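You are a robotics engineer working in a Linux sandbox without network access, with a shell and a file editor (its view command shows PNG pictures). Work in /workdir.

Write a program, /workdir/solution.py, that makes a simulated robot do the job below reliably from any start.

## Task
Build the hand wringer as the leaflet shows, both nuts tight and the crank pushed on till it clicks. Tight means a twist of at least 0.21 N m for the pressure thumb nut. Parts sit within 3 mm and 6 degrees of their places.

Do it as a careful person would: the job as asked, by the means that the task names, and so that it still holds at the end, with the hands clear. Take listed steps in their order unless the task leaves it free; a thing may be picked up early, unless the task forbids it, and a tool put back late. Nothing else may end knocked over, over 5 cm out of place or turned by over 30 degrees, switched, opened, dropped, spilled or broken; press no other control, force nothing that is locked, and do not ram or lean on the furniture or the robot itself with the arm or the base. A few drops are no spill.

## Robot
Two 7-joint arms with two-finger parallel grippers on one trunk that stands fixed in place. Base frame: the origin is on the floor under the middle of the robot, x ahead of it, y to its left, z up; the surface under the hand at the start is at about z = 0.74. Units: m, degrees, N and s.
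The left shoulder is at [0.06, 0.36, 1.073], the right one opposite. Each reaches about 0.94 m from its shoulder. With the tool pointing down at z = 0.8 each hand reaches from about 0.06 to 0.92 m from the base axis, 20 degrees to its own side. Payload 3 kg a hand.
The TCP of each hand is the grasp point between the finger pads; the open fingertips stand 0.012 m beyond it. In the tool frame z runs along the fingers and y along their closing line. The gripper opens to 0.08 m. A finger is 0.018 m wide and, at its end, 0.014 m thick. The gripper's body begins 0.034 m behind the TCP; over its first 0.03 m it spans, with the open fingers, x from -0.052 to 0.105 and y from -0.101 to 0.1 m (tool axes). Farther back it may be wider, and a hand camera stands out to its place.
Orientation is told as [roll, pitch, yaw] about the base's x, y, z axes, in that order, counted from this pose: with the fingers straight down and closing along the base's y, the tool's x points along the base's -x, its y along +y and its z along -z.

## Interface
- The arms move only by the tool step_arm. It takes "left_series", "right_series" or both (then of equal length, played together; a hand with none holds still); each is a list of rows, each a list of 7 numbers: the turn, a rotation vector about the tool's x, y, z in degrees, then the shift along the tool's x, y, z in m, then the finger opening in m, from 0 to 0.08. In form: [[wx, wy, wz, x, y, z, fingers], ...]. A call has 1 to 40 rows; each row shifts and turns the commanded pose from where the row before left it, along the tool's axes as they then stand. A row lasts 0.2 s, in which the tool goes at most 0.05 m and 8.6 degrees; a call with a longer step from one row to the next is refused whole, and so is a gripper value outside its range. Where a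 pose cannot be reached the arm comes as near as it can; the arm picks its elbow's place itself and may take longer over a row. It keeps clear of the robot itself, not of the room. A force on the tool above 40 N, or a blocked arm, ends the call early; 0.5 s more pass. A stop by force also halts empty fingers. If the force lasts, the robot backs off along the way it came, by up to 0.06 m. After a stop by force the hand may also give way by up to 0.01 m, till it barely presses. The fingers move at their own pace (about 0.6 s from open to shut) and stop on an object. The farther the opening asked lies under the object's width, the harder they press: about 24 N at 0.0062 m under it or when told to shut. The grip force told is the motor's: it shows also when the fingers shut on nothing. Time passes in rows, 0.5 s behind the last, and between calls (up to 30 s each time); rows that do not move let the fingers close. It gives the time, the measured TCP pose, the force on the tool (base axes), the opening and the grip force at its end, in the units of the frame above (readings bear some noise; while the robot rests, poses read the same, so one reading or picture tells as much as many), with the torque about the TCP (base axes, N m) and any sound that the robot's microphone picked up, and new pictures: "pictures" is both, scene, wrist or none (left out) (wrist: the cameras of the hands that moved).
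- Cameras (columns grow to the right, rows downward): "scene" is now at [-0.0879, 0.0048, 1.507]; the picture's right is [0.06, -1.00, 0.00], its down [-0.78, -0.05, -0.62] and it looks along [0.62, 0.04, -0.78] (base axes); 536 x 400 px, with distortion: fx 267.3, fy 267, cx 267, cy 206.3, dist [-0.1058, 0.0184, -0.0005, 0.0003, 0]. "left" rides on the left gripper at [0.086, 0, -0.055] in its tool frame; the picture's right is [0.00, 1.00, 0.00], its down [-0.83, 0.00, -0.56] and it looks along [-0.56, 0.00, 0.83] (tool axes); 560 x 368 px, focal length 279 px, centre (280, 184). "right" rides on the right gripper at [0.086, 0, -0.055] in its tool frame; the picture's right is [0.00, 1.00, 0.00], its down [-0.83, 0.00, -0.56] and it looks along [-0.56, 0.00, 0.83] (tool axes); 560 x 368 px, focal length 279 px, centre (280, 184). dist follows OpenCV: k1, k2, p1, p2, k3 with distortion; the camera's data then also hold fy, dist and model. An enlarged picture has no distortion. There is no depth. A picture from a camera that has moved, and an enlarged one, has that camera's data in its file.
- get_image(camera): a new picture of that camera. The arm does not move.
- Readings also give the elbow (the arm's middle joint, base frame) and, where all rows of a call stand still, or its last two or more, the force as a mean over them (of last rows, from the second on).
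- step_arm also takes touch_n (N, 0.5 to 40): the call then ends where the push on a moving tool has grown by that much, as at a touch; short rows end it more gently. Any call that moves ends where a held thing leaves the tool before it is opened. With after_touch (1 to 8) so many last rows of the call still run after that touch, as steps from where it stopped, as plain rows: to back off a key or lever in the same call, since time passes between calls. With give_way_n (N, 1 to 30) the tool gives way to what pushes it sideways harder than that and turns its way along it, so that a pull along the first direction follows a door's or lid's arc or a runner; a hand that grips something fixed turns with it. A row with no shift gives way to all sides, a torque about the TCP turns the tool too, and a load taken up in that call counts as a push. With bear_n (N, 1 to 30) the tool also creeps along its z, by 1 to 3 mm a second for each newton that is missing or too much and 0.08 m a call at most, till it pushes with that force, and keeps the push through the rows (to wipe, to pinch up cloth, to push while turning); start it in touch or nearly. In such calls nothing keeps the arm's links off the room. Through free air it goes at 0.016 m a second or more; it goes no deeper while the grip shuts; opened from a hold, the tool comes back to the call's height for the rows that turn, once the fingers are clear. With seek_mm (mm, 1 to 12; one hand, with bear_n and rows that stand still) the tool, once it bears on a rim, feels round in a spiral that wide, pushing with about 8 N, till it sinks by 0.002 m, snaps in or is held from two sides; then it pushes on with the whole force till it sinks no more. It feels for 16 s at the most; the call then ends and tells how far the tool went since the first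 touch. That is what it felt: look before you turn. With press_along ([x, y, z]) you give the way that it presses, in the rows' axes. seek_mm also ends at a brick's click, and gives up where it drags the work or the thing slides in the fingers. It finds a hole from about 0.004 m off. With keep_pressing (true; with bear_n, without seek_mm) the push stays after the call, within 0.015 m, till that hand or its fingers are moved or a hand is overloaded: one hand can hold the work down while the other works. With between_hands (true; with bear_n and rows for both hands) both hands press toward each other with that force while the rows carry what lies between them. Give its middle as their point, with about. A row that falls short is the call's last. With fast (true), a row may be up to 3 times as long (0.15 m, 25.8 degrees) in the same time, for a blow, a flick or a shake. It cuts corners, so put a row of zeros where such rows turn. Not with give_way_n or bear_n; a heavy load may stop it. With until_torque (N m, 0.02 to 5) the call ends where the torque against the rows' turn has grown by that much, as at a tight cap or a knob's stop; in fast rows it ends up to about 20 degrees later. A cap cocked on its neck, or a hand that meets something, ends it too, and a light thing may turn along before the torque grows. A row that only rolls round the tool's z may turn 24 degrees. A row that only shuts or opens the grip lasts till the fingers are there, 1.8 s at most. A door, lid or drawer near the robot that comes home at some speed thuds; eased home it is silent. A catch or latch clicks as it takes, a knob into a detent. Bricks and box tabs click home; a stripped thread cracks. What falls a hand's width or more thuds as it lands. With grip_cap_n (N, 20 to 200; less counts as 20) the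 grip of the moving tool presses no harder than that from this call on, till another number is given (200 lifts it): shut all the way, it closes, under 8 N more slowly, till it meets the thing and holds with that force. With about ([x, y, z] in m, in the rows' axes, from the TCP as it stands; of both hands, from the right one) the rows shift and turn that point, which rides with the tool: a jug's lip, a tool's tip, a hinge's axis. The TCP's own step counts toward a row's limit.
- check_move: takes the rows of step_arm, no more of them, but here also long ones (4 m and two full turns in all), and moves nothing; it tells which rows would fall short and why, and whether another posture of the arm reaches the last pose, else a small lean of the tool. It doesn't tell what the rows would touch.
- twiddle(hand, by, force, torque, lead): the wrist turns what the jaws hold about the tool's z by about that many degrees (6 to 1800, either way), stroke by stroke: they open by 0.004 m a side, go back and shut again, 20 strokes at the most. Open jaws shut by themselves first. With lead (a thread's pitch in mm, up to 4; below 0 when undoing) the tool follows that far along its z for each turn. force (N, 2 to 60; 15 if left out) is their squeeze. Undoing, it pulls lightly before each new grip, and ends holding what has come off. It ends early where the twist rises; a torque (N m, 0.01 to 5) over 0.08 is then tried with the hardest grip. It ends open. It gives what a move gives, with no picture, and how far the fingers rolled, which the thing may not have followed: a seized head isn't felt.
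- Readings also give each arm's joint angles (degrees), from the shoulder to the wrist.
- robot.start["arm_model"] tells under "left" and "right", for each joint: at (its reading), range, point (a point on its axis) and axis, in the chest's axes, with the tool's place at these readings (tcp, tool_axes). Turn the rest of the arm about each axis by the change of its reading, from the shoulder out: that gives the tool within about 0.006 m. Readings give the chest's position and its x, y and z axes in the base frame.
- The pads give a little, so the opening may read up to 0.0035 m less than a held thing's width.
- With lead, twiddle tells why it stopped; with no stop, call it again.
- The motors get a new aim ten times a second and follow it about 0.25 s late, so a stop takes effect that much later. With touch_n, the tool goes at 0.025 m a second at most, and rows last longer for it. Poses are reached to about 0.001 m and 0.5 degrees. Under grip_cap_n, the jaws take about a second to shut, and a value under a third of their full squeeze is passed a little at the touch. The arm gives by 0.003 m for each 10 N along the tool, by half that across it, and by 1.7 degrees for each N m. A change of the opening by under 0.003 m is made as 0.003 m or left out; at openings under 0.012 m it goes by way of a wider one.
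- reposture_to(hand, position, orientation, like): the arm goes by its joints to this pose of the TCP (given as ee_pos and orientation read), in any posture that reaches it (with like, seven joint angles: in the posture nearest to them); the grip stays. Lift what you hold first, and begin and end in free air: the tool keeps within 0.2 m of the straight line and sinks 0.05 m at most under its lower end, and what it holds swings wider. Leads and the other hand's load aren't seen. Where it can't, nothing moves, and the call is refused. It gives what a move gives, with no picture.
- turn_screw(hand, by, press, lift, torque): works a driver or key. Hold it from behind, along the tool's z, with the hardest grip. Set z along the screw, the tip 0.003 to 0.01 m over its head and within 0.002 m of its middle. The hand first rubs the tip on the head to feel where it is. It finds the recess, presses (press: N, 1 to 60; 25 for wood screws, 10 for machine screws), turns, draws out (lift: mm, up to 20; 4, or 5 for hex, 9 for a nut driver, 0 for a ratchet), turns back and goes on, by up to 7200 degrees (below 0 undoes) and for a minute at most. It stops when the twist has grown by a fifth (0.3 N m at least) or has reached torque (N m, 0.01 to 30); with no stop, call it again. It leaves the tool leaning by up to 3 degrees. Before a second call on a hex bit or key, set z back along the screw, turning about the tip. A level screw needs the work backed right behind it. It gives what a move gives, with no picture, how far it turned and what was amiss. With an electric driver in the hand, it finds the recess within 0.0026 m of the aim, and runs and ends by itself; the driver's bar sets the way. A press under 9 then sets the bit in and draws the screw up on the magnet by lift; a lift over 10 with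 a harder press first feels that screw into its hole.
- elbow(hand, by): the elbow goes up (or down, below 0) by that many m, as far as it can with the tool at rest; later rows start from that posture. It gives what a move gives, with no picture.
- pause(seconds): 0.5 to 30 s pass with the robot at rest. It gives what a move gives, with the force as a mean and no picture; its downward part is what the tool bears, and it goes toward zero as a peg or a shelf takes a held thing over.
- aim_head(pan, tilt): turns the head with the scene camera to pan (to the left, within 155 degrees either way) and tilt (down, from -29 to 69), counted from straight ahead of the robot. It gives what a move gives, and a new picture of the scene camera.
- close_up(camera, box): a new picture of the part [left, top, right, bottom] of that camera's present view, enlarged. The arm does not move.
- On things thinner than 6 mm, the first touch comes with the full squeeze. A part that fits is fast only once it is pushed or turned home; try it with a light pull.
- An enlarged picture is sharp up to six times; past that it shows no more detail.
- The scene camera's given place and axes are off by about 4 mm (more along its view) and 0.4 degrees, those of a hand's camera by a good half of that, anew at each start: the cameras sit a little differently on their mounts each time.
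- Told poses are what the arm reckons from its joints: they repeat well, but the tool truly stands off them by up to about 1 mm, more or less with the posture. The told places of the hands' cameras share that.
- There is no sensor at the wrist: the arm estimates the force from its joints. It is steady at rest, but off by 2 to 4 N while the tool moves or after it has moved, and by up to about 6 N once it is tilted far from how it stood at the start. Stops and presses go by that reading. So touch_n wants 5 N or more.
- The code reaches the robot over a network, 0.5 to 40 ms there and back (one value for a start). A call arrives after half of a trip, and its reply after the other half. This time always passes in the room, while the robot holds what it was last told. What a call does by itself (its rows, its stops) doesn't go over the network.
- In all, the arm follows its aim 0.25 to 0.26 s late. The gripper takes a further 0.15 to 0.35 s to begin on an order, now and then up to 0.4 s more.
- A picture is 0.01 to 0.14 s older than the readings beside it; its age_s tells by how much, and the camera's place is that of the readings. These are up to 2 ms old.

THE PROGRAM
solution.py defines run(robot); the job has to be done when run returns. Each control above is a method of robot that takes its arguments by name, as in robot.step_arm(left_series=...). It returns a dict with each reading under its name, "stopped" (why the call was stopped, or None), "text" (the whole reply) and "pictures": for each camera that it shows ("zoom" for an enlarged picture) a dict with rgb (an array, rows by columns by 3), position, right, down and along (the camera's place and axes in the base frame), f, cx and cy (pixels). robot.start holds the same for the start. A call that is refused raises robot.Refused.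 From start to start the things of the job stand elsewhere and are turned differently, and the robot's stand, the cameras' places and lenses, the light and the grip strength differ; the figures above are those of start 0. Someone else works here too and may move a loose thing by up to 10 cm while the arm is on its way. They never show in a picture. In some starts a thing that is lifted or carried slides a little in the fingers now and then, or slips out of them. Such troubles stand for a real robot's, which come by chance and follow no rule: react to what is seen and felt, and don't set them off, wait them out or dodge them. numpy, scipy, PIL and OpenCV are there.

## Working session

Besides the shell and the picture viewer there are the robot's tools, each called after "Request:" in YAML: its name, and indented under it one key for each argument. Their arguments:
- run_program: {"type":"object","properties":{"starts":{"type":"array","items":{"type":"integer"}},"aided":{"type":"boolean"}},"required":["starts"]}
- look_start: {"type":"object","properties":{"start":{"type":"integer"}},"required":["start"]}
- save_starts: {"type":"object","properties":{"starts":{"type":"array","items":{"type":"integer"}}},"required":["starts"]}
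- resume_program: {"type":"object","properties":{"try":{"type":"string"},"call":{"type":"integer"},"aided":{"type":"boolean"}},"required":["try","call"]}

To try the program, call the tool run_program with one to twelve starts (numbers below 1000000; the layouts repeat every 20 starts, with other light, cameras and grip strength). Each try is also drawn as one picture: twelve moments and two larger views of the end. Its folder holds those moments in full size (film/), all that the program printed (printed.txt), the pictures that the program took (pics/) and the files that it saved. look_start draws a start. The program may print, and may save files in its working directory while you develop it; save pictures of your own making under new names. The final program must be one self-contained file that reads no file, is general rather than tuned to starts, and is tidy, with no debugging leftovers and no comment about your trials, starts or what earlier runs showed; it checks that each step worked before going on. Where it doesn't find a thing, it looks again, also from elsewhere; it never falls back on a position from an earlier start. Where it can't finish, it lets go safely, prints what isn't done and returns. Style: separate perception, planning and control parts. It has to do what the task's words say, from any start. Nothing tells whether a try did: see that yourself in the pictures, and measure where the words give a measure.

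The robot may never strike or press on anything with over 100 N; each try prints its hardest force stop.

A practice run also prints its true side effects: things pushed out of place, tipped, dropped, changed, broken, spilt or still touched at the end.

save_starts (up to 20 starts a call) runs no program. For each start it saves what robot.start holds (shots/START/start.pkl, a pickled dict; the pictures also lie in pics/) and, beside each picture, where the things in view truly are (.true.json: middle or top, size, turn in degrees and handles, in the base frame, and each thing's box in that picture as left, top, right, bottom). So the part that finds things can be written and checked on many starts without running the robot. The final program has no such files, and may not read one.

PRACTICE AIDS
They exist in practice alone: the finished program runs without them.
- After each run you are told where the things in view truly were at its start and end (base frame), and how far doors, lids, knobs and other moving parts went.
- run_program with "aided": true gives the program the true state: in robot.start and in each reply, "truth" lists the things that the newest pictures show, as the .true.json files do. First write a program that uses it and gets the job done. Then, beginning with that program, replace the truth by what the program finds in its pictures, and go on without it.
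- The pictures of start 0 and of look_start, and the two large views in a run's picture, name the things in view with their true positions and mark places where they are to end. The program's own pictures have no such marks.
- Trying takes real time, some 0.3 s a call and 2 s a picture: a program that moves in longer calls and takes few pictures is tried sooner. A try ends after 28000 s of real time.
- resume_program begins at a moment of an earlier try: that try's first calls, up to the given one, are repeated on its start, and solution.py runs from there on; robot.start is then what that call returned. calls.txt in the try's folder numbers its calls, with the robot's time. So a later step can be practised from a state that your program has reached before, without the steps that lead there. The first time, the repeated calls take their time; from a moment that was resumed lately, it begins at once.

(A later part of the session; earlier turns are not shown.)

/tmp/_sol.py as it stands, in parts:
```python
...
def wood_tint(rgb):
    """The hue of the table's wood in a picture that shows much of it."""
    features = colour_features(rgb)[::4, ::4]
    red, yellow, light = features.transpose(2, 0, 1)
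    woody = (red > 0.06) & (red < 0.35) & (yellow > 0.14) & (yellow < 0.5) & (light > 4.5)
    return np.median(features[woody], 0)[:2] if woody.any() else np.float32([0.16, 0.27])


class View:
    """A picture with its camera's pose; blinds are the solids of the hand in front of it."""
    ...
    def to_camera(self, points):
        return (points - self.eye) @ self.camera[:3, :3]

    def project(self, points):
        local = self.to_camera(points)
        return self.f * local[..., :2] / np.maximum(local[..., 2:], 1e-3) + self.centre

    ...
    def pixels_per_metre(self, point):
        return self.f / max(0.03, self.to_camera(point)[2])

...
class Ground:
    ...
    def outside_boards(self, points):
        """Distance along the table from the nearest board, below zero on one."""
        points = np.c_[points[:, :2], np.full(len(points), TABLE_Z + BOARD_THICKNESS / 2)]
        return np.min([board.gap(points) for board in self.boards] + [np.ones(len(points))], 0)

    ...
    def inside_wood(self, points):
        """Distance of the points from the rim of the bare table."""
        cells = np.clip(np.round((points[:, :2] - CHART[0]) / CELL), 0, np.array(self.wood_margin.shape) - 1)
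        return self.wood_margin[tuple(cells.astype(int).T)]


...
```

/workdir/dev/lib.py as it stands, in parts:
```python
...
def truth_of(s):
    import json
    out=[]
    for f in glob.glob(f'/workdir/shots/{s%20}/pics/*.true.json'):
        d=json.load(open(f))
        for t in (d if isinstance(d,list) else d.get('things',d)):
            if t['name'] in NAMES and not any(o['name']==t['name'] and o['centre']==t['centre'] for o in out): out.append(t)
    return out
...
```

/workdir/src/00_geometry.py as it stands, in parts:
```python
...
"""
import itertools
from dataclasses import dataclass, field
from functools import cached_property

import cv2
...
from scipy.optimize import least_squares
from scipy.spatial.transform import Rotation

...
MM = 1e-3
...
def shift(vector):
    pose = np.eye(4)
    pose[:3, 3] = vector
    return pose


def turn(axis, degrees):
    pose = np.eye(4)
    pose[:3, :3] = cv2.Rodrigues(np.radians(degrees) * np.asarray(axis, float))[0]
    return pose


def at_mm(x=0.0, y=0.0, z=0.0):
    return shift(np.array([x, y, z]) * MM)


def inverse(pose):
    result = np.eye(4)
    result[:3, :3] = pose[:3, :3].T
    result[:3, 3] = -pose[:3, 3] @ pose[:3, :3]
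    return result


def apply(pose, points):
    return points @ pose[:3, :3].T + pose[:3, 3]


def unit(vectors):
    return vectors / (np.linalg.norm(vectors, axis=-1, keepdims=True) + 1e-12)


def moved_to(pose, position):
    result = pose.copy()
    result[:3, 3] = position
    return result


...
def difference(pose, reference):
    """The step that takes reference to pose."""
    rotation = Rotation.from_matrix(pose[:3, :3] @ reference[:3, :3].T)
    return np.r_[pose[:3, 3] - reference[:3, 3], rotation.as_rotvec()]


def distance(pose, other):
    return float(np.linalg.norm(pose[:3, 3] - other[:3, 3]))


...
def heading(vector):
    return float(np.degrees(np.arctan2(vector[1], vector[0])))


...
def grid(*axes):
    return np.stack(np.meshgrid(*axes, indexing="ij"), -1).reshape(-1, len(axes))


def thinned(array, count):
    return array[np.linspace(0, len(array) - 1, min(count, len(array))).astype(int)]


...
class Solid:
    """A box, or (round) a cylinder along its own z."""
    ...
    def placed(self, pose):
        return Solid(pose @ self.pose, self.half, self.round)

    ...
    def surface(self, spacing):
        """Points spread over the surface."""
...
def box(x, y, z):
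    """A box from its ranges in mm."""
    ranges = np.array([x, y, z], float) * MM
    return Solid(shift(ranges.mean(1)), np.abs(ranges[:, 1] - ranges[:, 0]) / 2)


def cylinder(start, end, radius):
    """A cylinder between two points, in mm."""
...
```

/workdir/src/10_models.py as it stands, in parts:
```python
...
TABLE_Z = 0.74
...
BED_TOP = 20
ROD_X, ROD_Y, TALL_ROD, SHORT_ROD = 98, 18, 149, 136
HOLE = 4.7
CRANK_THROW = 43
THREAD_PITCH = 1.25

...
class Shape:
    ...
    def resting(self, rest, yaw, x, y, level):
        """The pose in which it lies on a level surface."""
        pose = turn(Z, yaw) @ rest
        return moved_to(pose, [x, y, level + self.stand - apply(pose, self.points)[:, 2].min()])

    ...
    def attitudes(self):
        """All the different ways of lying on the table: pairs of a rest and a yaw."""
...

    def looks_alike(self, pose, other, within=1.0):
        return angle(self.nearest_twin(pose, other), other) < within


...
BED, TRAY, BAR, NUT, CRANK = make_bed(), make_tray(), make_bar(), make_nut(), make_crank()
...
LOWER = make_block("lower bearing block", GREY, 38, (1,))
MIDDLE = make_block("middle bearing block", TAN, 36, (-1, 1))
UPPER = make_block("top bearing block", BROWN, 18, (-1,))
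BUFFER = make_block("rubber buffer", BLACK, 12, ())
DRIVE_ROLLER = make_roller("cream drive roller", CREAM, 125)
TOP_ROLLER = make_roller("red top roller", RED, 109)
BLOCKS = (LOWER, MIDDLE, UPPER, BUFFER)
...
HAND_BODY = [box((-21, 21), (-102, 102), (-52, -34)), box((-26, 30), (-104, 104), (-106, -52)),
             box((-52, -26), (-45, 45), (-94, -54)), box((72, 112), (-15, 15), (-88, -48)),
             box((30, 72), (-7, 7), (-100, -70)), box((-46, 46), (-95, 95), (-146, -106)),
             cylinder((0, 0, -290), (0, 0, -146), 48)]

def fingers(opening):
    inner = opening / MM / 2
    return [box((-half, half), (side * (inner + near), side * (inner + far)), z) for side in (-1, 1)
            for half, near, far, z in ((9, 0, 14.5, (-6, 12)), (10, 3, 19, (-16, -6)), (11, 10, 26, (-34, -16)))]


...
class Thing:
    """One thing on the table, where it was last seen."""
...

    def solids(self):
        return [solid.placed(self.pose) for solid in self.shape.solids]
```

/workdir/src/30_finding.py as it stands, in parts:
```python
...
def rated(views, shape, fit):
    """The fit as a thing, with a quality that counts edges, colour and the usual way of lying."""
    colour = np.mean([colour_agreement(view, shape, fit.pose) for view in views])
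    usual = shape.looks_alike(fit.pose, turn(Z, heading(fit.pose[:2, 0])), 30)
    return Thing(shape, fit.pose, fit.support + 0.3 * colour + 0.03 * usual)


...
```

View /tmp/a.png

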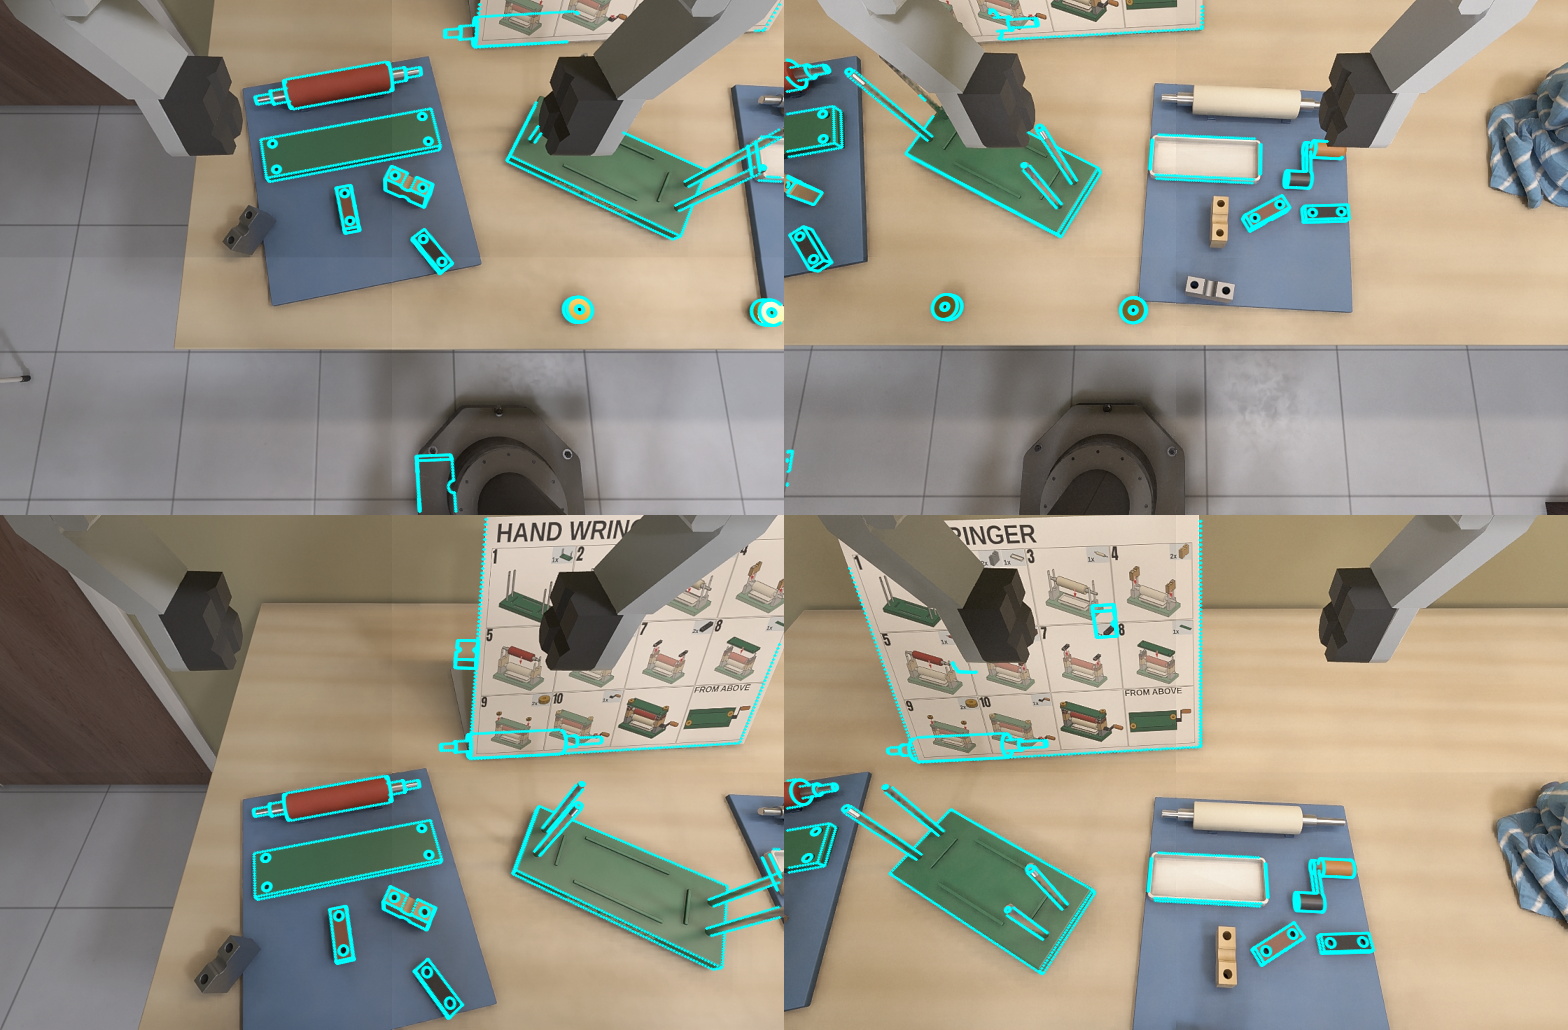

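```bash
cd /workdir && python - <<'E'
s=open('src/10_models.py').read()
def rep(a,b):
    global s
    assert s.count(a)==1,a
    s=s.replace(a,b)
rep('''box((-46, 46), (-95, 95), (-146, -106)),
             cylinder((0, 0, -290), (0, 0, -146), 48)]''','''box((-25, 25), (-95, 95), (-165, -106)),
             cylinder((0, 0, -165), (0, 0, -106), 45), cylinder((0, 0, -300), (0, 0, -165), 55)]''')
rep('''    def looks_alike(self''','''    def equivalents(self, pose):
        """Poses in which it looks the same, a round thing spun in steps from where its y axis is level."""
        poses = [pose @ twin for twin in self.twins]
        if self.axis is None:
            return poses
        poses = [min((p @ turn(self.axis, spin) for spin in range(0, 180, 2)), key=lambda q: abs(q[2, 1]))
                 for p in poses]
        return [p @ turn(self.axis, spin) for p in poses for spin in range(0, 360, 15)]

    def looks_alike(self''')
rep('''    def solids(self):
        return [solid.placed(self.pose) for solid in self.shape.solids]
''','''    def solids(self):
        return [solid.placed(self.pose) for solid in self.shape.solids]

    def points(self):
        return apply(self.pose, self.shape.points)


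@dataclass(eq=False)
class Seat:
    """A part's place in the bed's frame. It goes in against the way out, from lead (m) away."""
    shape: Shape
    pose: np.ndarray
    lead: float
    way_out: np.ndarray = field(default_factory=lambda: Z)

    def poses(self, bed):
        if self.shape is CRANK:
            hub = at_mm(y=-CRANK_THROW)
            return [bed @ self.pose @ hub @ turn(X, spin) @ inverse(hub) for spin in (0, 180)]
        return self.shape.equivalents(bed @ self.pose)


def make_seats():
    """The seats in the leaflet's order; the crank's end of the bed is +x."""
    def blocks(shape, bottom):
        height = shape.solids[0].half[2] / MM
        return [Seat(shape, at_mm(end * ROD_X, 0, bottom + height), (TALL_ROD - bottom) * MM) for end in (-1, 1)]

    def long_part(shape, height, lead):
        return [Seat(shape, at_mm(z=height), lead * MM)]

    return (blocks(LOWER, BED_TOP) + long_part(TRAY, BED_TOP + 7.5, 4) + long_part(DRIVE_ROLLER, DRIVE_AXIS, 9)
            + blocks(MIDDLE, 58) + long_part(TOP_ROLLER, 93.5, 9) + blocks(UPPER, 94) + blocks(BUFFER, 112)
            + long_part(BAR, 130, TALL_ROD - 124)
            + [Seat(NUT, at_mm(end * ROD_X, end * ROD_Y, 143), (TALL_ROD - 136) * MM) for end in (-1, 1)]
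            + [Seat(CRANK, at_mm(108 + 53.5, CRANK_THROW, DRIVE_AXIS), 17 * MM, X)])
''')
rep("HOLE = 4.7\n","HOLE = 4.7\nDRIVE_AXIS = 57.5\n")
open('src/10_models.py','w').write(s)
E
cat > src/40_planning.py <<'E'
# ---------------------------------------------------------------- planning

HANDS = ("left", "right")
SIDE = {"left": 1, "right": -1}
DOWN = np.diag([-1.0, 1.0, -1.0, 1.0])
CAMERA = at_mm(86, 0, -55) @ turn(Y, -34.2) @ turn(Z, 90)
ARM_REACH, FLANGE, WRIST_OFFSET, WRIST_SPAN = 0.719, 0.207, 0.088, 152
WIDE_OPEN = 0.08
MIN_CLEARANCE = 3 * MM


def tool_pose(position, yaw, pitch=0.0):
    return shift(position) @ turn(Z, yaw) @ turn(Y, pitch) @ DOWN


def viewing_pose(eye, yaw, slant):
    """The tool pose with its camera at the eye, looking toward yaw, slanted from straight down."""
    return moved_to(tool_pose(eye, yaw, 34.2 - slant) @ CAMERA, eye) @ inverse(CAMERA)


def raised(pose, height):
    return shift(Z * height) @ pose


def lean_of(tool):
    return float(np.degrees(np.arccos(np.clip(-tool[2, 2], -1, 1))))


class Reach:
    """What one arm can reach, and smooth ways between its poses."""

    def __init__(self, hand, chest):
        self.side = SIDE[hand]
        self.shoulder = np.asarray(chest) + [0.06, 0.36 * self.side, 0]

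    def slack(self, tool):
        """How far the arm is from being stretched."""
        axis = tool[:3, 2]
        home = self.shoulder - tool[:3, 3] + FLANGE * axis
        return ARM_REACH - np.linalg.norm(home - WRIST_OFFSET * unit(home - (home @ axis) * axis))

    def wrist(self, tool):
        """The tool's yaw within the wrist's range, its offset from mid range, and its lean vector."""
        lean = unit(np.cross(-Z, tool[:3, 2])) * lean_of(tool)
        middle = heading(tool[:3, 3] - FLANGE * tool[:3, 2] - self.shoulder) - 45 * self.side
        offset = (heading(-(turn(lean, -1) @ tool)[:2, 0]) - middle + 180) % 360 - 180
        return middle + offset, offset, apply(turn(Z, -middle - offset), lean)

    def strain(self, tool):
        """A cost that grows toward the arm's limits and is infinite beyond them."""
        slack = self.slack(tool)
        if slack < 2 * MM:
            return np.inf
        offset = abs(self.wrist(tool)[1])
        if offset > WRIST_SPAN:
            return np.inf
        folded = max(0.0, slack - 0.42) / 0.05
        return (offset / 130) ** 4 + 2 * max(0.0, 1 - slack / 0.05) ** 2 + folded + 0.5 * (ARM_REACH - slack)

    def line(self, start, goal, pace=1.0):
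        """Poses for the rows of a straight move, which sets out and arrives gently."""
        (yaw, _, lean), (end_yaw, _, end_lean) = self.wrist(start), self.wrist(goal)
        swing = np.hypot(end_yaw - yaw, np.linalg.norm(end_lean - lean))
        length = max(distance(start, goal) / 0.045, swing / 7.6) / pace
        strides = np.r_[0.6, np.ones(int(np.ceil(max(0.0, length - 1.5)))), 0.6, 0.3] if length > 0.3 else np.ones(1)
        return [shift(start[:3, 3] + share * (goal[:3, 3] - start[:3, 3])) @ turn(Z, yaw + share * (end_yaw - yaw))
                @ turn(lean + share * (end_lean - lean), 1) @ DOWN for share in np.cumsum(strides) / strides.sum()]


class Obstacles:
    """Points on everything that the hand has to keep clear of, and the table."""

    HAND_POINTS = np.vstack([solid.surface(0.1) for solid in HAND_BODY])

    def __init__(self, things, boards):
        tops = [board.surface(6 * MM) for board in boards]
        self.points = np.vstack([thing.points() for thing in things] + [p[p[:, 2] > TABLE_Z + 8 * MM] for p in tops]
                                + [np.empty((0, 3))])

    def clearance(self, tool, opening):
        """The least gap round the hand; the fingertips may come closer than its body."""
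        local = apply(inverse(tool), self.points)
        local = local[(np.abs(local[:, 0]) < 0.135) & (np.abs(local[:, 1]) < 0.125) & (local[:, 2] < 0.03)]
        gaps = [apply(tool, self.HAND_POINTS)[:, 2].min() - TABLE_Z, 0.02]
        gaps += [solid.gap(local).min(initial=1) for solid in HAND_BODY]
        local = local[np.abs(local[:, 0]) < 0.03]
        for solid in fingers(opening):
            tip = solid.placed(tool)
            above = tip.pose[2, 3] - np.abs(tip.pose[2, :3]) @ tip.half - TABLE_Z
            gaps += [solid.gap(local).min(initial=1) + 2.5 * MM, above + 2.5 * MM]
        return min(gaps)

    def top_along(self, start, goal, radius):
        """The height of the tallest thing near the line between two places."""
        way, offsets = (goal - start)[:2], self.points[:, :2] - start[:2]
        share = np.clip(offsets @ way / (way @ way + 1e-12), 0, 1)
        return self.points[np.linalg.norm(offsets - share[:, None] * way, axis=1) < radius, 2].max(initial=TABLE_Z)

    def detour(self, start, goal, load=None):
        """Corners of a way up, over everything and down; load is the held thing's points in the tool frame."""
        carried = [self.HAND_POINTS, fingers(WIDE_OPEN)[0].surface(1)] + ([] if load is None else [load])
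        depth = max(-(points @ pose[2, :3]).min() for points in carried for pose in (start, goal))
        level = self.top_along(start[:3, 3], goal[:3, 3], 0.145) + depth + 0.025
        return [raised(pose, level - pose[2, 3]) for pose in (start, goal) if pose[2, 3] < level - MM] + [goal]


@dataclass(eq=False)
class Grasp:
    """The tool's pose in the frame of the thing, and the width between the pads."""
    pose: np.ndarray
    width: float
    cost: float = 0.0


def grasp_pose(closing, approach, lean):
    pose = np.eye(4)
    pose[:3, :3] = np.c_[np.cross(closing, approach), closing, approach]
    return pose @ turn(Y, lean)


def all_round_grasps(half, closings):
    """Grasps of a small box from every side, the pads 12 mm or a little less over it."""
    result = []
    for closing, cost in closings:
        for lean, back in itertools.product(range(0, 360, 5), (0, 2.5)):
            pose = grasp_pose(closing, X if closing[2] else -Z, lean)
            rim = np.min(half / (np.abs(pose[:3, 2]) + 1e-9))
            result.append(Grasp(pose @ shift(-Z * (rim + back * MM)), 2 * abs(closing @ half), cost + 0.06 * back))
    return result


def lengthwise_grasps(width, height, variants):
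    """Grasps across a long part: variants are leans (camera up) with offsets toward the camera."""
    return [Grasp(at_mm(-side * offset, 0, height) @ grasp_pose(side * Y, -Z, lean), width * MM, 0.1 * rank)
            for side in (-1, 1) for rank, (lean, offset) in enumerate(variants)]


def make_grasps():
    closings = [(side * axis, cost) for axis, cost in ((X, 0), (Y, 0.5), (Z, 0.5)) for side in (-1, 1)]
    grasps = {shape: all_round_grasps(shape.solids[0].half, closings) for shape in BLOCKS}
    grasps[NUT] = all_round_grasps(np.array([12, 14.5, 7]) * MM, [(Y, 0)])
    grasps[TRAY] = lengthwise_grasps(56, 10.5, ((15, -8), (20, -2)))
    grasps[BAR] = lengthwise_grasps(54, 9.5, ((20, 15), (10, 20)))
    grasps[DRIVE_ROLLER] = grasps[TOP_ROLLER] = lengthwise_grasps(36, 2, ((20, -4), (15, -8)))
    grasps[CRANK] = [Grasp(turn(X, flip) @ at_mm(-8, 0, 5.5) @ grasp_pose(side * Y, -Z, lean), 21 * MM, cost)
                     for flip in (0, 180) for side, lean, cost in ((-1, -20, 0), (-1, -25, 0.1), (1, 45, 1))]
    return grasps


GRASPS = make_grasps()


@dataclass(eq=False)
class Stance:
    """A hand at a thing that has the given pose."""
    hand: str
    grasp: Grasp
    pose: np.ndarray
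    cost: float
    opening: float = 0.0

    @property
    def tool(self):
        return self.pose @ self.grasp.pose


class Planner:
    """Chooses the hands and grasps that take a thing to its seat, by way of the table if need be."""

    def __init__(self, chest):
        self.reach = {hand: Reach(hand, chest) for hand in HANDS}

    def stances(self, shape, poses, max_lean, grasps=None):
        """The hands and grasps that reach the thing in these poses, cheapest first."""
        grasps = grasps or GRASPS[shape]
        frames = np.array([grasp.pose for grasp in grasps])
        result = []
        for pose in poses:
            tools = pose @ frames
            upright = (-tools[:, 2, 2] > np.cos(np.radians(max_lean + 0.1))) & (np.abs(tools[:, 2, 1]) < 0.42)
            for index, hand in itertools.product(np.flatnonzero(upright), HANDS):
                tool, grasp = tools[index], grasps[index]
                hover = moved_to(tool, [*tool[:2, 3], TABLE_Z + 0.2])
                cost = max(self.reach[hand].strain(p) for p in (tool, hover))
                cost += grasp.cost + lean_of(tool) / 30 + 8 * tool[2, 1] ** 2
                if cost < np.inf:
                    result.append(Stance(hand, grasp, pose, cost))
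        return sorted(result, key=lambda stance: stance.cost)

    def picks(self, shape, pose, max_lean, grasps=None):
        return self.stances(shape, [pose] if shape.axis is None else shape.equivalents(pose), max_lean, grasps)

    @staticmethod
    def crowding(stance, obstacles):
        """The cost of a tight fit round the hand, infinite if it does not fit. Sets the opening."""
        costs = {}
        for spare, cost in ((0.02, 0), (0.012, 0.3), (0.007, 1)):
            opening = min(stance.grasp.width + spare, WIDE_OPEN)
            gap = min(obstacles.clearance(stance.tool @ shift(-Z * back), opening) for back in (0, 0.015))
            costs[opening] = cost + 2 * max(0.0, 1 - gap / 0.01) ** 2 if gap > MIN_CLEARANCE else np.inf
            if costs[opening] < cost + 0.8:
                break
        stance.opening = min(costs, key=costs.get)
        return costs[stance.opening]

    @staticmethod
    def release_height(seat, tool, bed):
        """How far above its seat a block is let go, for the palm to stay over the rods."""
        if seat.shape not in BLOCKS:
            return 0.0
        palm = apply(tool, HAND_BODY[0].surface(1))[:, 2].min()
        return max(0.0, bed[2, 3] + (TALL_ROD + 4) * MM - palm)

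    def insertions(self, seat, bed):
        max_lean = 0 if seat.shape is NUT else 50 if seat.shape is CRANK else 30
        return self.stances(seat.shape, seat.poses(bed), max_lean)

    def pairs(self, picks, pick_obstacles, ends, end_crowding):
        """Yields a pick with a way of setting the thing down in the same grasp, roughly cheapest first."""
        ways = {}
        for end in ends:
            ways.setdefault((end.hand, end.grasp), []).append(end)
        queue = [(pick.cost + end.cost, order, False, pick, end) for order, (pick, end) in
                 enumerate((pick, end) for pick in picks for end in ways.get((pick.hand, pick.grasp), []))]
        heapq.heapify(queue)
        pick_cost, end_cost = cache(lambda pick: self.crowding(pick, pick_obstacles)), cache(end_crowding)
        while queue:
            cost, order, checked, pick, end = heapq.heappop(queue)
            if checked:
                yield cost, pick, end
            elif pick_cost(pick) < np.inf and end_cost(end) < np.inf:
                heapq.heappush(queue, (cost + pick_cost(pick) + end_cost(end), order, True, pick, end))

    def to_seat(self, pose, seat, bed, obstacles, insertions=None):
        """Yields the ways to take the thing from that pose straight to its seat."""
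        def end_crowding(end):
            lifted = replace(end, pose=raised(end.pose, self.release_height(seat, end.tool, bed)))
            cost = self.crowding(lifted, obstacles)
            end.opening = lifted.opening
            return cost

        insertions = insertions or self.insertions(seat, bed)
        grasps = list(dict.fromkeys(end.grasp for end in insertions))
        picks = self.picks(seat.shape, pose, 60, grasps) if grasps else []
        return self.pairs(picks, obstacles, insertions, end_crowding)

    @staticmethod
    def free_spots(ground, obstacles, near, count):
        """Open places on the bare table, the roomiest and nearest first."""
        spots = grid(np.arange(0.3, 0.9, 0.015), np.arange(-0.6, 0.6, 0.015), [TABLE_Z])
        room = np.minimum(ground.inside_wood(spots), ground.outside_boards(spots))
        standing = obstacles.points[obstacles.points[:, 2] < TABLE_Z + 0.06]
        room = np.minimum(room, cKDTree(standing[:, :2]).query(spots[:, :2])[0])
        merit = np.minimum(room, 0.09) - 0.08 * np.linalg.norm(spots[:, :2] - near[:2], axis=1)
        chosen = []
        for spot in spots[room > 0.035][np.argsort(-merit[room > 0.035])]:
            if len(chosen) < count and all(np.linalg.norm(spot - other) > 0.05 for other in chosen):
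                chosen.append(spot)
        return chosen

    def lodgings(self, shape, rest, spot, ground, obstacles):
        """The poses in which the shape has room to lie at the spot."""
        tree = cKDTree(obstacles.points)
        poses = [shape.resting(rest, yaw, *spot[:2], TABLE_Z) for yaw in range(0, 360, 20)]
        return [pose for pose in poses for points in [apply(pose, shape.points)]
                if ground.inside_wood(points).min() > 0.008 and tree.query(points)[0].min() > 0.012]

    def by_table(self, thing, seat, bed, ground, obstacles):
        """Yields ways to lay the thing down again: upright and handy if possible, else nearer to that."""
        shape, insertions = thing.shape, self.insertions(seat, bed)
        picks = self.picks(shape, thing.pose, 62)
        grasps = list(dict.fromkeys(pick.grasp for pick in picks))
        near = (thing.pose[:3, 3] + bed[:3, 3] + [0.45, 0, 0]) / 3
        spots = self.free_spots(ground, obstacles, near, 10) if picks else []
        for rest in sorted(shape.lying, key=lambda rest: -rest[2, 2]):
            for spot in spots:
                ends = self.stances(shape, self.lodgings(shape, rest, spot, ground, obstacles), 62, grasps)
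                for cost, pick, end in itertools.islice(
                        self.pairs(picks, obstacles, ends, lambda end: self.crowding(end, obstacles)), 6):
                    ready = any(shape.looks_alike(rest, turn(Z, yaw)) for yaw in (0, 180))
                    if not ready or next(self.to_seat(end.pose, seat, bed, obstacles, insertions), None):
                        yield cost, pick, end
E
python - <<'E'
s=open('/workdir/src/00_geometry.py').read()
s=s.replace("import itertools\nfrom dataclasses import dataclass, field\nfrom functools import cached_property\n","import heapq\nimport itertools\nfrom dataclasses import dataclass, field, replace\nfrom functools import cache, cached_property\n").replace("from scipy.spatial.transform","from scipy.spatial import cKDTree\nfrom scipy.spatial.transform")
open('/workdir/src/00_geometry.py','w').write(s)
E
cat > /tmp/t.py <<'E'
exec(open('/workdir/dev/lib.py').read())
print(CAMERA-_M)
pl=Planner([0,0,1.0728])
for s in range(20):
    T=truth_of(s); b=[t for t in T if t['name']=='wringer bed'][0]
    bed=shift([*b['centre'][:2],.74])@turn(Z,b['yaw']); o=[]
    for e in(-1,1):
        p=apply(bed,np.array([e*98,e*18,150])*MM)
        o.append([round(1e3*pl.reach[h].slack(tool_pose(p,0))) for h in HANDS])
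    print(s,b['centre'][:2],b['yaw'],'nut slack',o)
E
python --version; python /tmp/t.py
```

```text
Python 3.13.15
[[ 0.  0. -0.  0.]
 [ 0.  0.  0.  0.]
 [ 0. -0. -0.  0.]
 [ 0.  0.  0.  0.]]
0 [0.501, 0.084] -77.0 nut slack [[364, 137], [201, 210]]
1 [0.644, 0.194] -106.0 nut slack [[209, -76], [174, 74]]
2 [0.69, 0.041] -6.0 nut slack [[183, 146], [14, -29]]
3 [0.547, 0.094] 100.0 nut slack [[173, 172], [322, 96]]
4 [0.566, 0.051] 137.0 nut slack [[114, 117], [313, 179]]
5 [0.655, 0.16] -167.0 nut slack [[102, -79], [249, 111]]
6 [0.675, 0.045] 179.0 nut slack [[33, -22], [193, 160]]
7 [0.493, 0.019] 101.0 nut slack [[167, 257], [338, 190]]
8 [0.567, 0.055] -84.0 nut slack [[284, 107], [138, 183]]
9 [0.54, 0.145] 179.0 nut slack [[195, 28], [360, 186]]
10 [0.671, 0.072] 56.0 nut slack [[121, 141], [127, -29]]
11 [0.711, 0.21] -41.0 nut slack [[233, -33], [43, -95]]
12 [0.58, 0.122] -90.0 nut slack [[285, 39], [172, 146]]
13 [0.463, -0.055] 128.0 nut slack [[129, 272], [327, 311]]
14 [0.617, 0.048] -60.0 nut slack [[260, 116], [74, 102]]
15 [0.599, 0.001] 80.0 nut slack [[98, 207], [209, 98]]
16 [0.523, 0.096] 5.0 nut slack [[338, 241], [199, 68]]
17 [0.564, -0.006] 5.0 nut slack [[240, 283], [117, 96]]
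18 [0.626, 0.024] 62.0 nut slack [[119, 198], [163, 42]]
19 [0.635, 0.17] -90.0 nut slack [[242, -33], [147, 73]]
```

```bash
cd /workdir && python - <<'E'
def edit(f,pairs):
    s=open(f).read()
    for a,b in pairs:
        assert s.count(a)==1,a
        s=s.replace(a,b)
    open(f,'w').write(s)
edit('src/10_models.py',[('''        poses = [min((p @ turn(self.axis, spin) for spin in range(0, 180, 2)), key=lambda q: abs(q[2, 1]))
                 for p in poses]
        return [p @ turn(self.axis, spin) for p in poses for spin in range(0, 360, 15)]
''','''        return [p @ turn(self.axis, heading([p[2, :3] @ np.cross(self.axis, Y), -p[2, 1]]) + spin)
                for p in poses for spin in range(0, 360, 15)]

    def upright(self, pose):
        return max((pose @ twin)[2, 2] for twin in self.equivalents(np.eye(4))) > 0.8
''')])
edit('src/40_planning.py',[('''        for rest in sorted(shape.lying, key=lambda rest: -rest[2, 2]):
            for spot in spots:
''','''        for rest in shape.rests:
            ready = shape.upright(rest) or shape is CRANK
            for spot in spots if ready or not shape.upright(thing.pose) else []:
'''),('''                    ready = any(shape.looks_alike(rest, turn(Z, yaw)) for yaw in (0, 180))
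''',''),
('''        poses = [shape.resting(rest, yaw, *spot[:2], TABLE_Z) for yaw in range(0, 360, 20)]
        return [pose for pose in poses for points in [apply(pose, shape.points)]
                if ground.inside_wood(points).min() > 0.008 and tree.query(points)[0].min() > 0.012]
''','''        result = []
        for attitude, yaw in shape.attitudes[::2]:
            pose = shape.resting(attitude, yaw, *spot[:2], TABLE_Z)
            points = apply(pose, thinned(shape.points, 200))
            if attitude is rest and ground.inside_wood(points).min() > 0.008 and tree.query(points)[0].min() > 0.012:
                result += shape.equivalents(pose)
        return result
''')])
edit('src/30_finding.py',[('''    usual = shape.looks_alike(fit.pose, turn(Z, heading(fit.pose[:2, 0])), 30)
    return Thing(shape, fit.pose, fit.support + 0.3 * colour + 0.03 * usual)''','''    return Thing(shape, fit.pose, fit.support + 0.3 * colour + 0.03 * shape.upright(fit.pose))''')])
E
cat > src/50_control.py <<'E'
# ---------------------------------------------------------------- control

class Trouble(Exception):
    """A step did not work; the message says which."""


class Arms:
    """The two arms with their grippers and cameras."""

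    def __init__(self, robot):
        self.robot, self.reading = robot, robot.start
        self.opening = dict.fromkeys(HANDS, WIDE_OPEN)
        self.mount = {hand: np.eye(4) for hand in HANDS}
        self.tint = {hand: wood_tint(robot.start["pictures"][hand]["rgb"].astype(np.float32)) for hand in HANDS}

    def pose(self, hand):
        pose = shift(self.reading[hand + "_ee_pos"])
        pose[:3, :3] = Rotation.from_euler("xyz", self.reading[hand + "_orientation"], degrees=True).as_matrix()
        return pose @ DOWN

    def width(self, hand):
        return self.reading[hand + "_width"]

    def heard(self, *sounds):
        return any(sound in line for line in self.reading["text"].splitlines() if "heard" in line for sound in sounds)

    def rows(self, hand, poses):
        moves = [inverse(before) @ after for before, after in zip([self.pose(hand), *poses], poses)]
        return [[*np.degrees(difference(move, np.eye(4))[3:]).tolist(), *move[:3, 3].tolist(), self.opening[hand]]
                for move in moves]

    def follow(self, paths, **options):
        """Plays a path of poses for each hand named; returns why it stopped early, or None."""
        length = max(map(len, paths.values()))
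        series = {hand: self.rows(hand, path + path[-1:] * (length - len(path))) for hand, path in paths.items()}
        for first in range(0, length, 40):
            self.reading = self.robot.step_arm(
                **{hand + "_series": rows[first:first + 40] for hand, rows in series.items()}, **options)
            if self.reading["stopped"]:
                return self.reading["stopped"]
        return None

    def can_follow(self, hand, poses):
        try:
            return "fall short" not in self.robot.check_move(**{hand + "_series": self.rows(hand, poses)})["text"]
        except self.robot.Refused:
            return False

    def grip(self, hand, opening):
        self.opening[hand] = opening
        self.follow({hand: [self.pose(hand)] * 3})

    def screw(self, hand, degrees, torque):
        """Turns the nut between the jaws; returns whether the torque was reached."""
        lead = float(np.copysign(THREAD_PITCH, degrees))
        self.reading = self.robot.twiddle(hand=hand, by=degrees, force=15, torque=torque, lead=lead)
        self.opening[hand] = min(self.width(hand), WIDE_OPEN)
        return "torque" in (self.reading["stopped"] or "")

    def as_view(self, hand, picture):
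        camera = shift(picture["position"])
        axes = np.c_[picture["right"], picture["down"], picture["along"]]
        camera[:3, :3] = Rotation.from_matrix(axes).as_matrix()
        blinds = [solid.placed(self.pose(hand)) for solid in fingers(self.width(hand))]
        lens = picture["f"], picture["cx"], picture["cy"]
        return View(picture["rgb"], lens, camera @ self.mount[hand], blinds, self.tint[hand])

    def view(self, hand):
        return self.as_view(hand, self.robot.get_image(camera=hand)["pictures"][hand])

    def close_view(self, hand, wide, points, margin):
        """An enlarged picture of where the points show in the wide view."""
        pixels = np.clip(wide.project(points[wide.to_camera(points)[:, 2] > 0.02]), 0, wide.extent)
        span = np.ptp(pixels, axis=0) + 2 * margin * wide.pixels_per_metre(points.mean(0))
        size = wide.extent * np.clip(np.max(span / wide.extent), 0.25, 1)
        corner = np.clip((pixels.min(0) + pixels.max(0) - size) / 2, 0, wide.extent - size)
        window = np.round(np.r_[corner, corner + size]).astype(int).tolist()
        return self.as_view(hand, self.robot.close_up(camera=hand, box=window)["pictures"]["zoom"])

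    def mosaic(self, hand):
        """The whole view at twice the detail, pieced together from four enlarged pictures."""
        plain = self.robot.get_image(camera=hand)["pictures"][hand]
        height, width = (size // 2 for size in plain["rgb"].shape[:2])

        def tile(left, top):
            rgb = self.robot.close_up(camera=hand, box=[left, top, left + width, top + height])["pictures"]["zoom"]["rgb"]
            rgb = cv2.resize(rgb, (2 * width, 2 * height))
            return rgb * (plain["rgb"][top:top + height, left:left + width].mean((0, 1)) / rgb.mean((0, 1)))

        rgb = np.vstack([np.hstack([tile(left, top) for left in (0, width)]) for top in (0, height)]).astype(np.float32)
        self.tint[hand] = wood_tint(rgb)
        return self.as_view(hand, {**plain, "rgb": rgb, **{key: 2 * plain[key] for key in ("f", "cx", "cy")}})


E
cat > dev/build.sh <<'E'
#!/bin/bash
# build.sh [extra dev files...] -> solution.py
cd /workdir; cat src/*.py "$@" > solution.py; python -m py_compile solution.py && wc -l solution.py
E
chmod +x dev/build.sh
cat > dev/dbg0.py <<'E'

# ======== DEBUG
import pickle, time
np.set_printoptions(precision=2, suppress=True, linewidth=200)
def mmdeg(d): return np.r_[d[:3]*1e3, np.degrees(d[3:])]
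_N = [0]
def save_view(v, name, **extra):
    _N[0] += 1
    pickle.dump(dict(png=cv2.imencode('.webp', np.clip(v.rgb, 0, 255).astype(np.uint8), [cv2.IMWRITE_WEBP_QUALITY, 101])[1], lens=(v.f, *(v.centre + .5)), camera=v.camera,
                     blinds=[(s.pose, s.half) for s in v.blinds], tint=v.tint, **extra), open(f'v{_N[0]:03d}_{name}.pkl', 'wb'))
    return _N[0]
E
cat > dev/e3.py <<'E'
def run(robot):
    arms=Arms(robot); pl=Planner(robot.start['chest position'])
    for k,(x,slant) in enumerate(((0.42,12),(0.5,33))):
        print(arms.follow({h:pl.reach[h].line(arms.pose(h),viewing_pose([x,y,1.22],0,slant)) for h,y in(('left',.3),('right',-.2))}))
        for h in HANDS:
            v=arms.mosaic(h); save_view(v,'sv'); print(h,mmdeg(difference(inverse(arms.pose(h))@v.camera,CAMERA)),mmdeg(difference(arms.pose(h),viewing_pose([x,.3 if h=='left' else -.2,1.22],0,slant))))
E
cat >> dev/lib.py <<'E'
def loadview(f):
    p=pickle.load(open(f,'rb'))
    v=View(cv2.imdecode(p['png'],1),p['lens'],p['camera'],[Solid(*b) for b in p['blinds']],p['tint']); v.raw=p
    return v
E
dev/build.sh dev/dbg0.py dev/e3.py
```

```text
1222 solution.py
```

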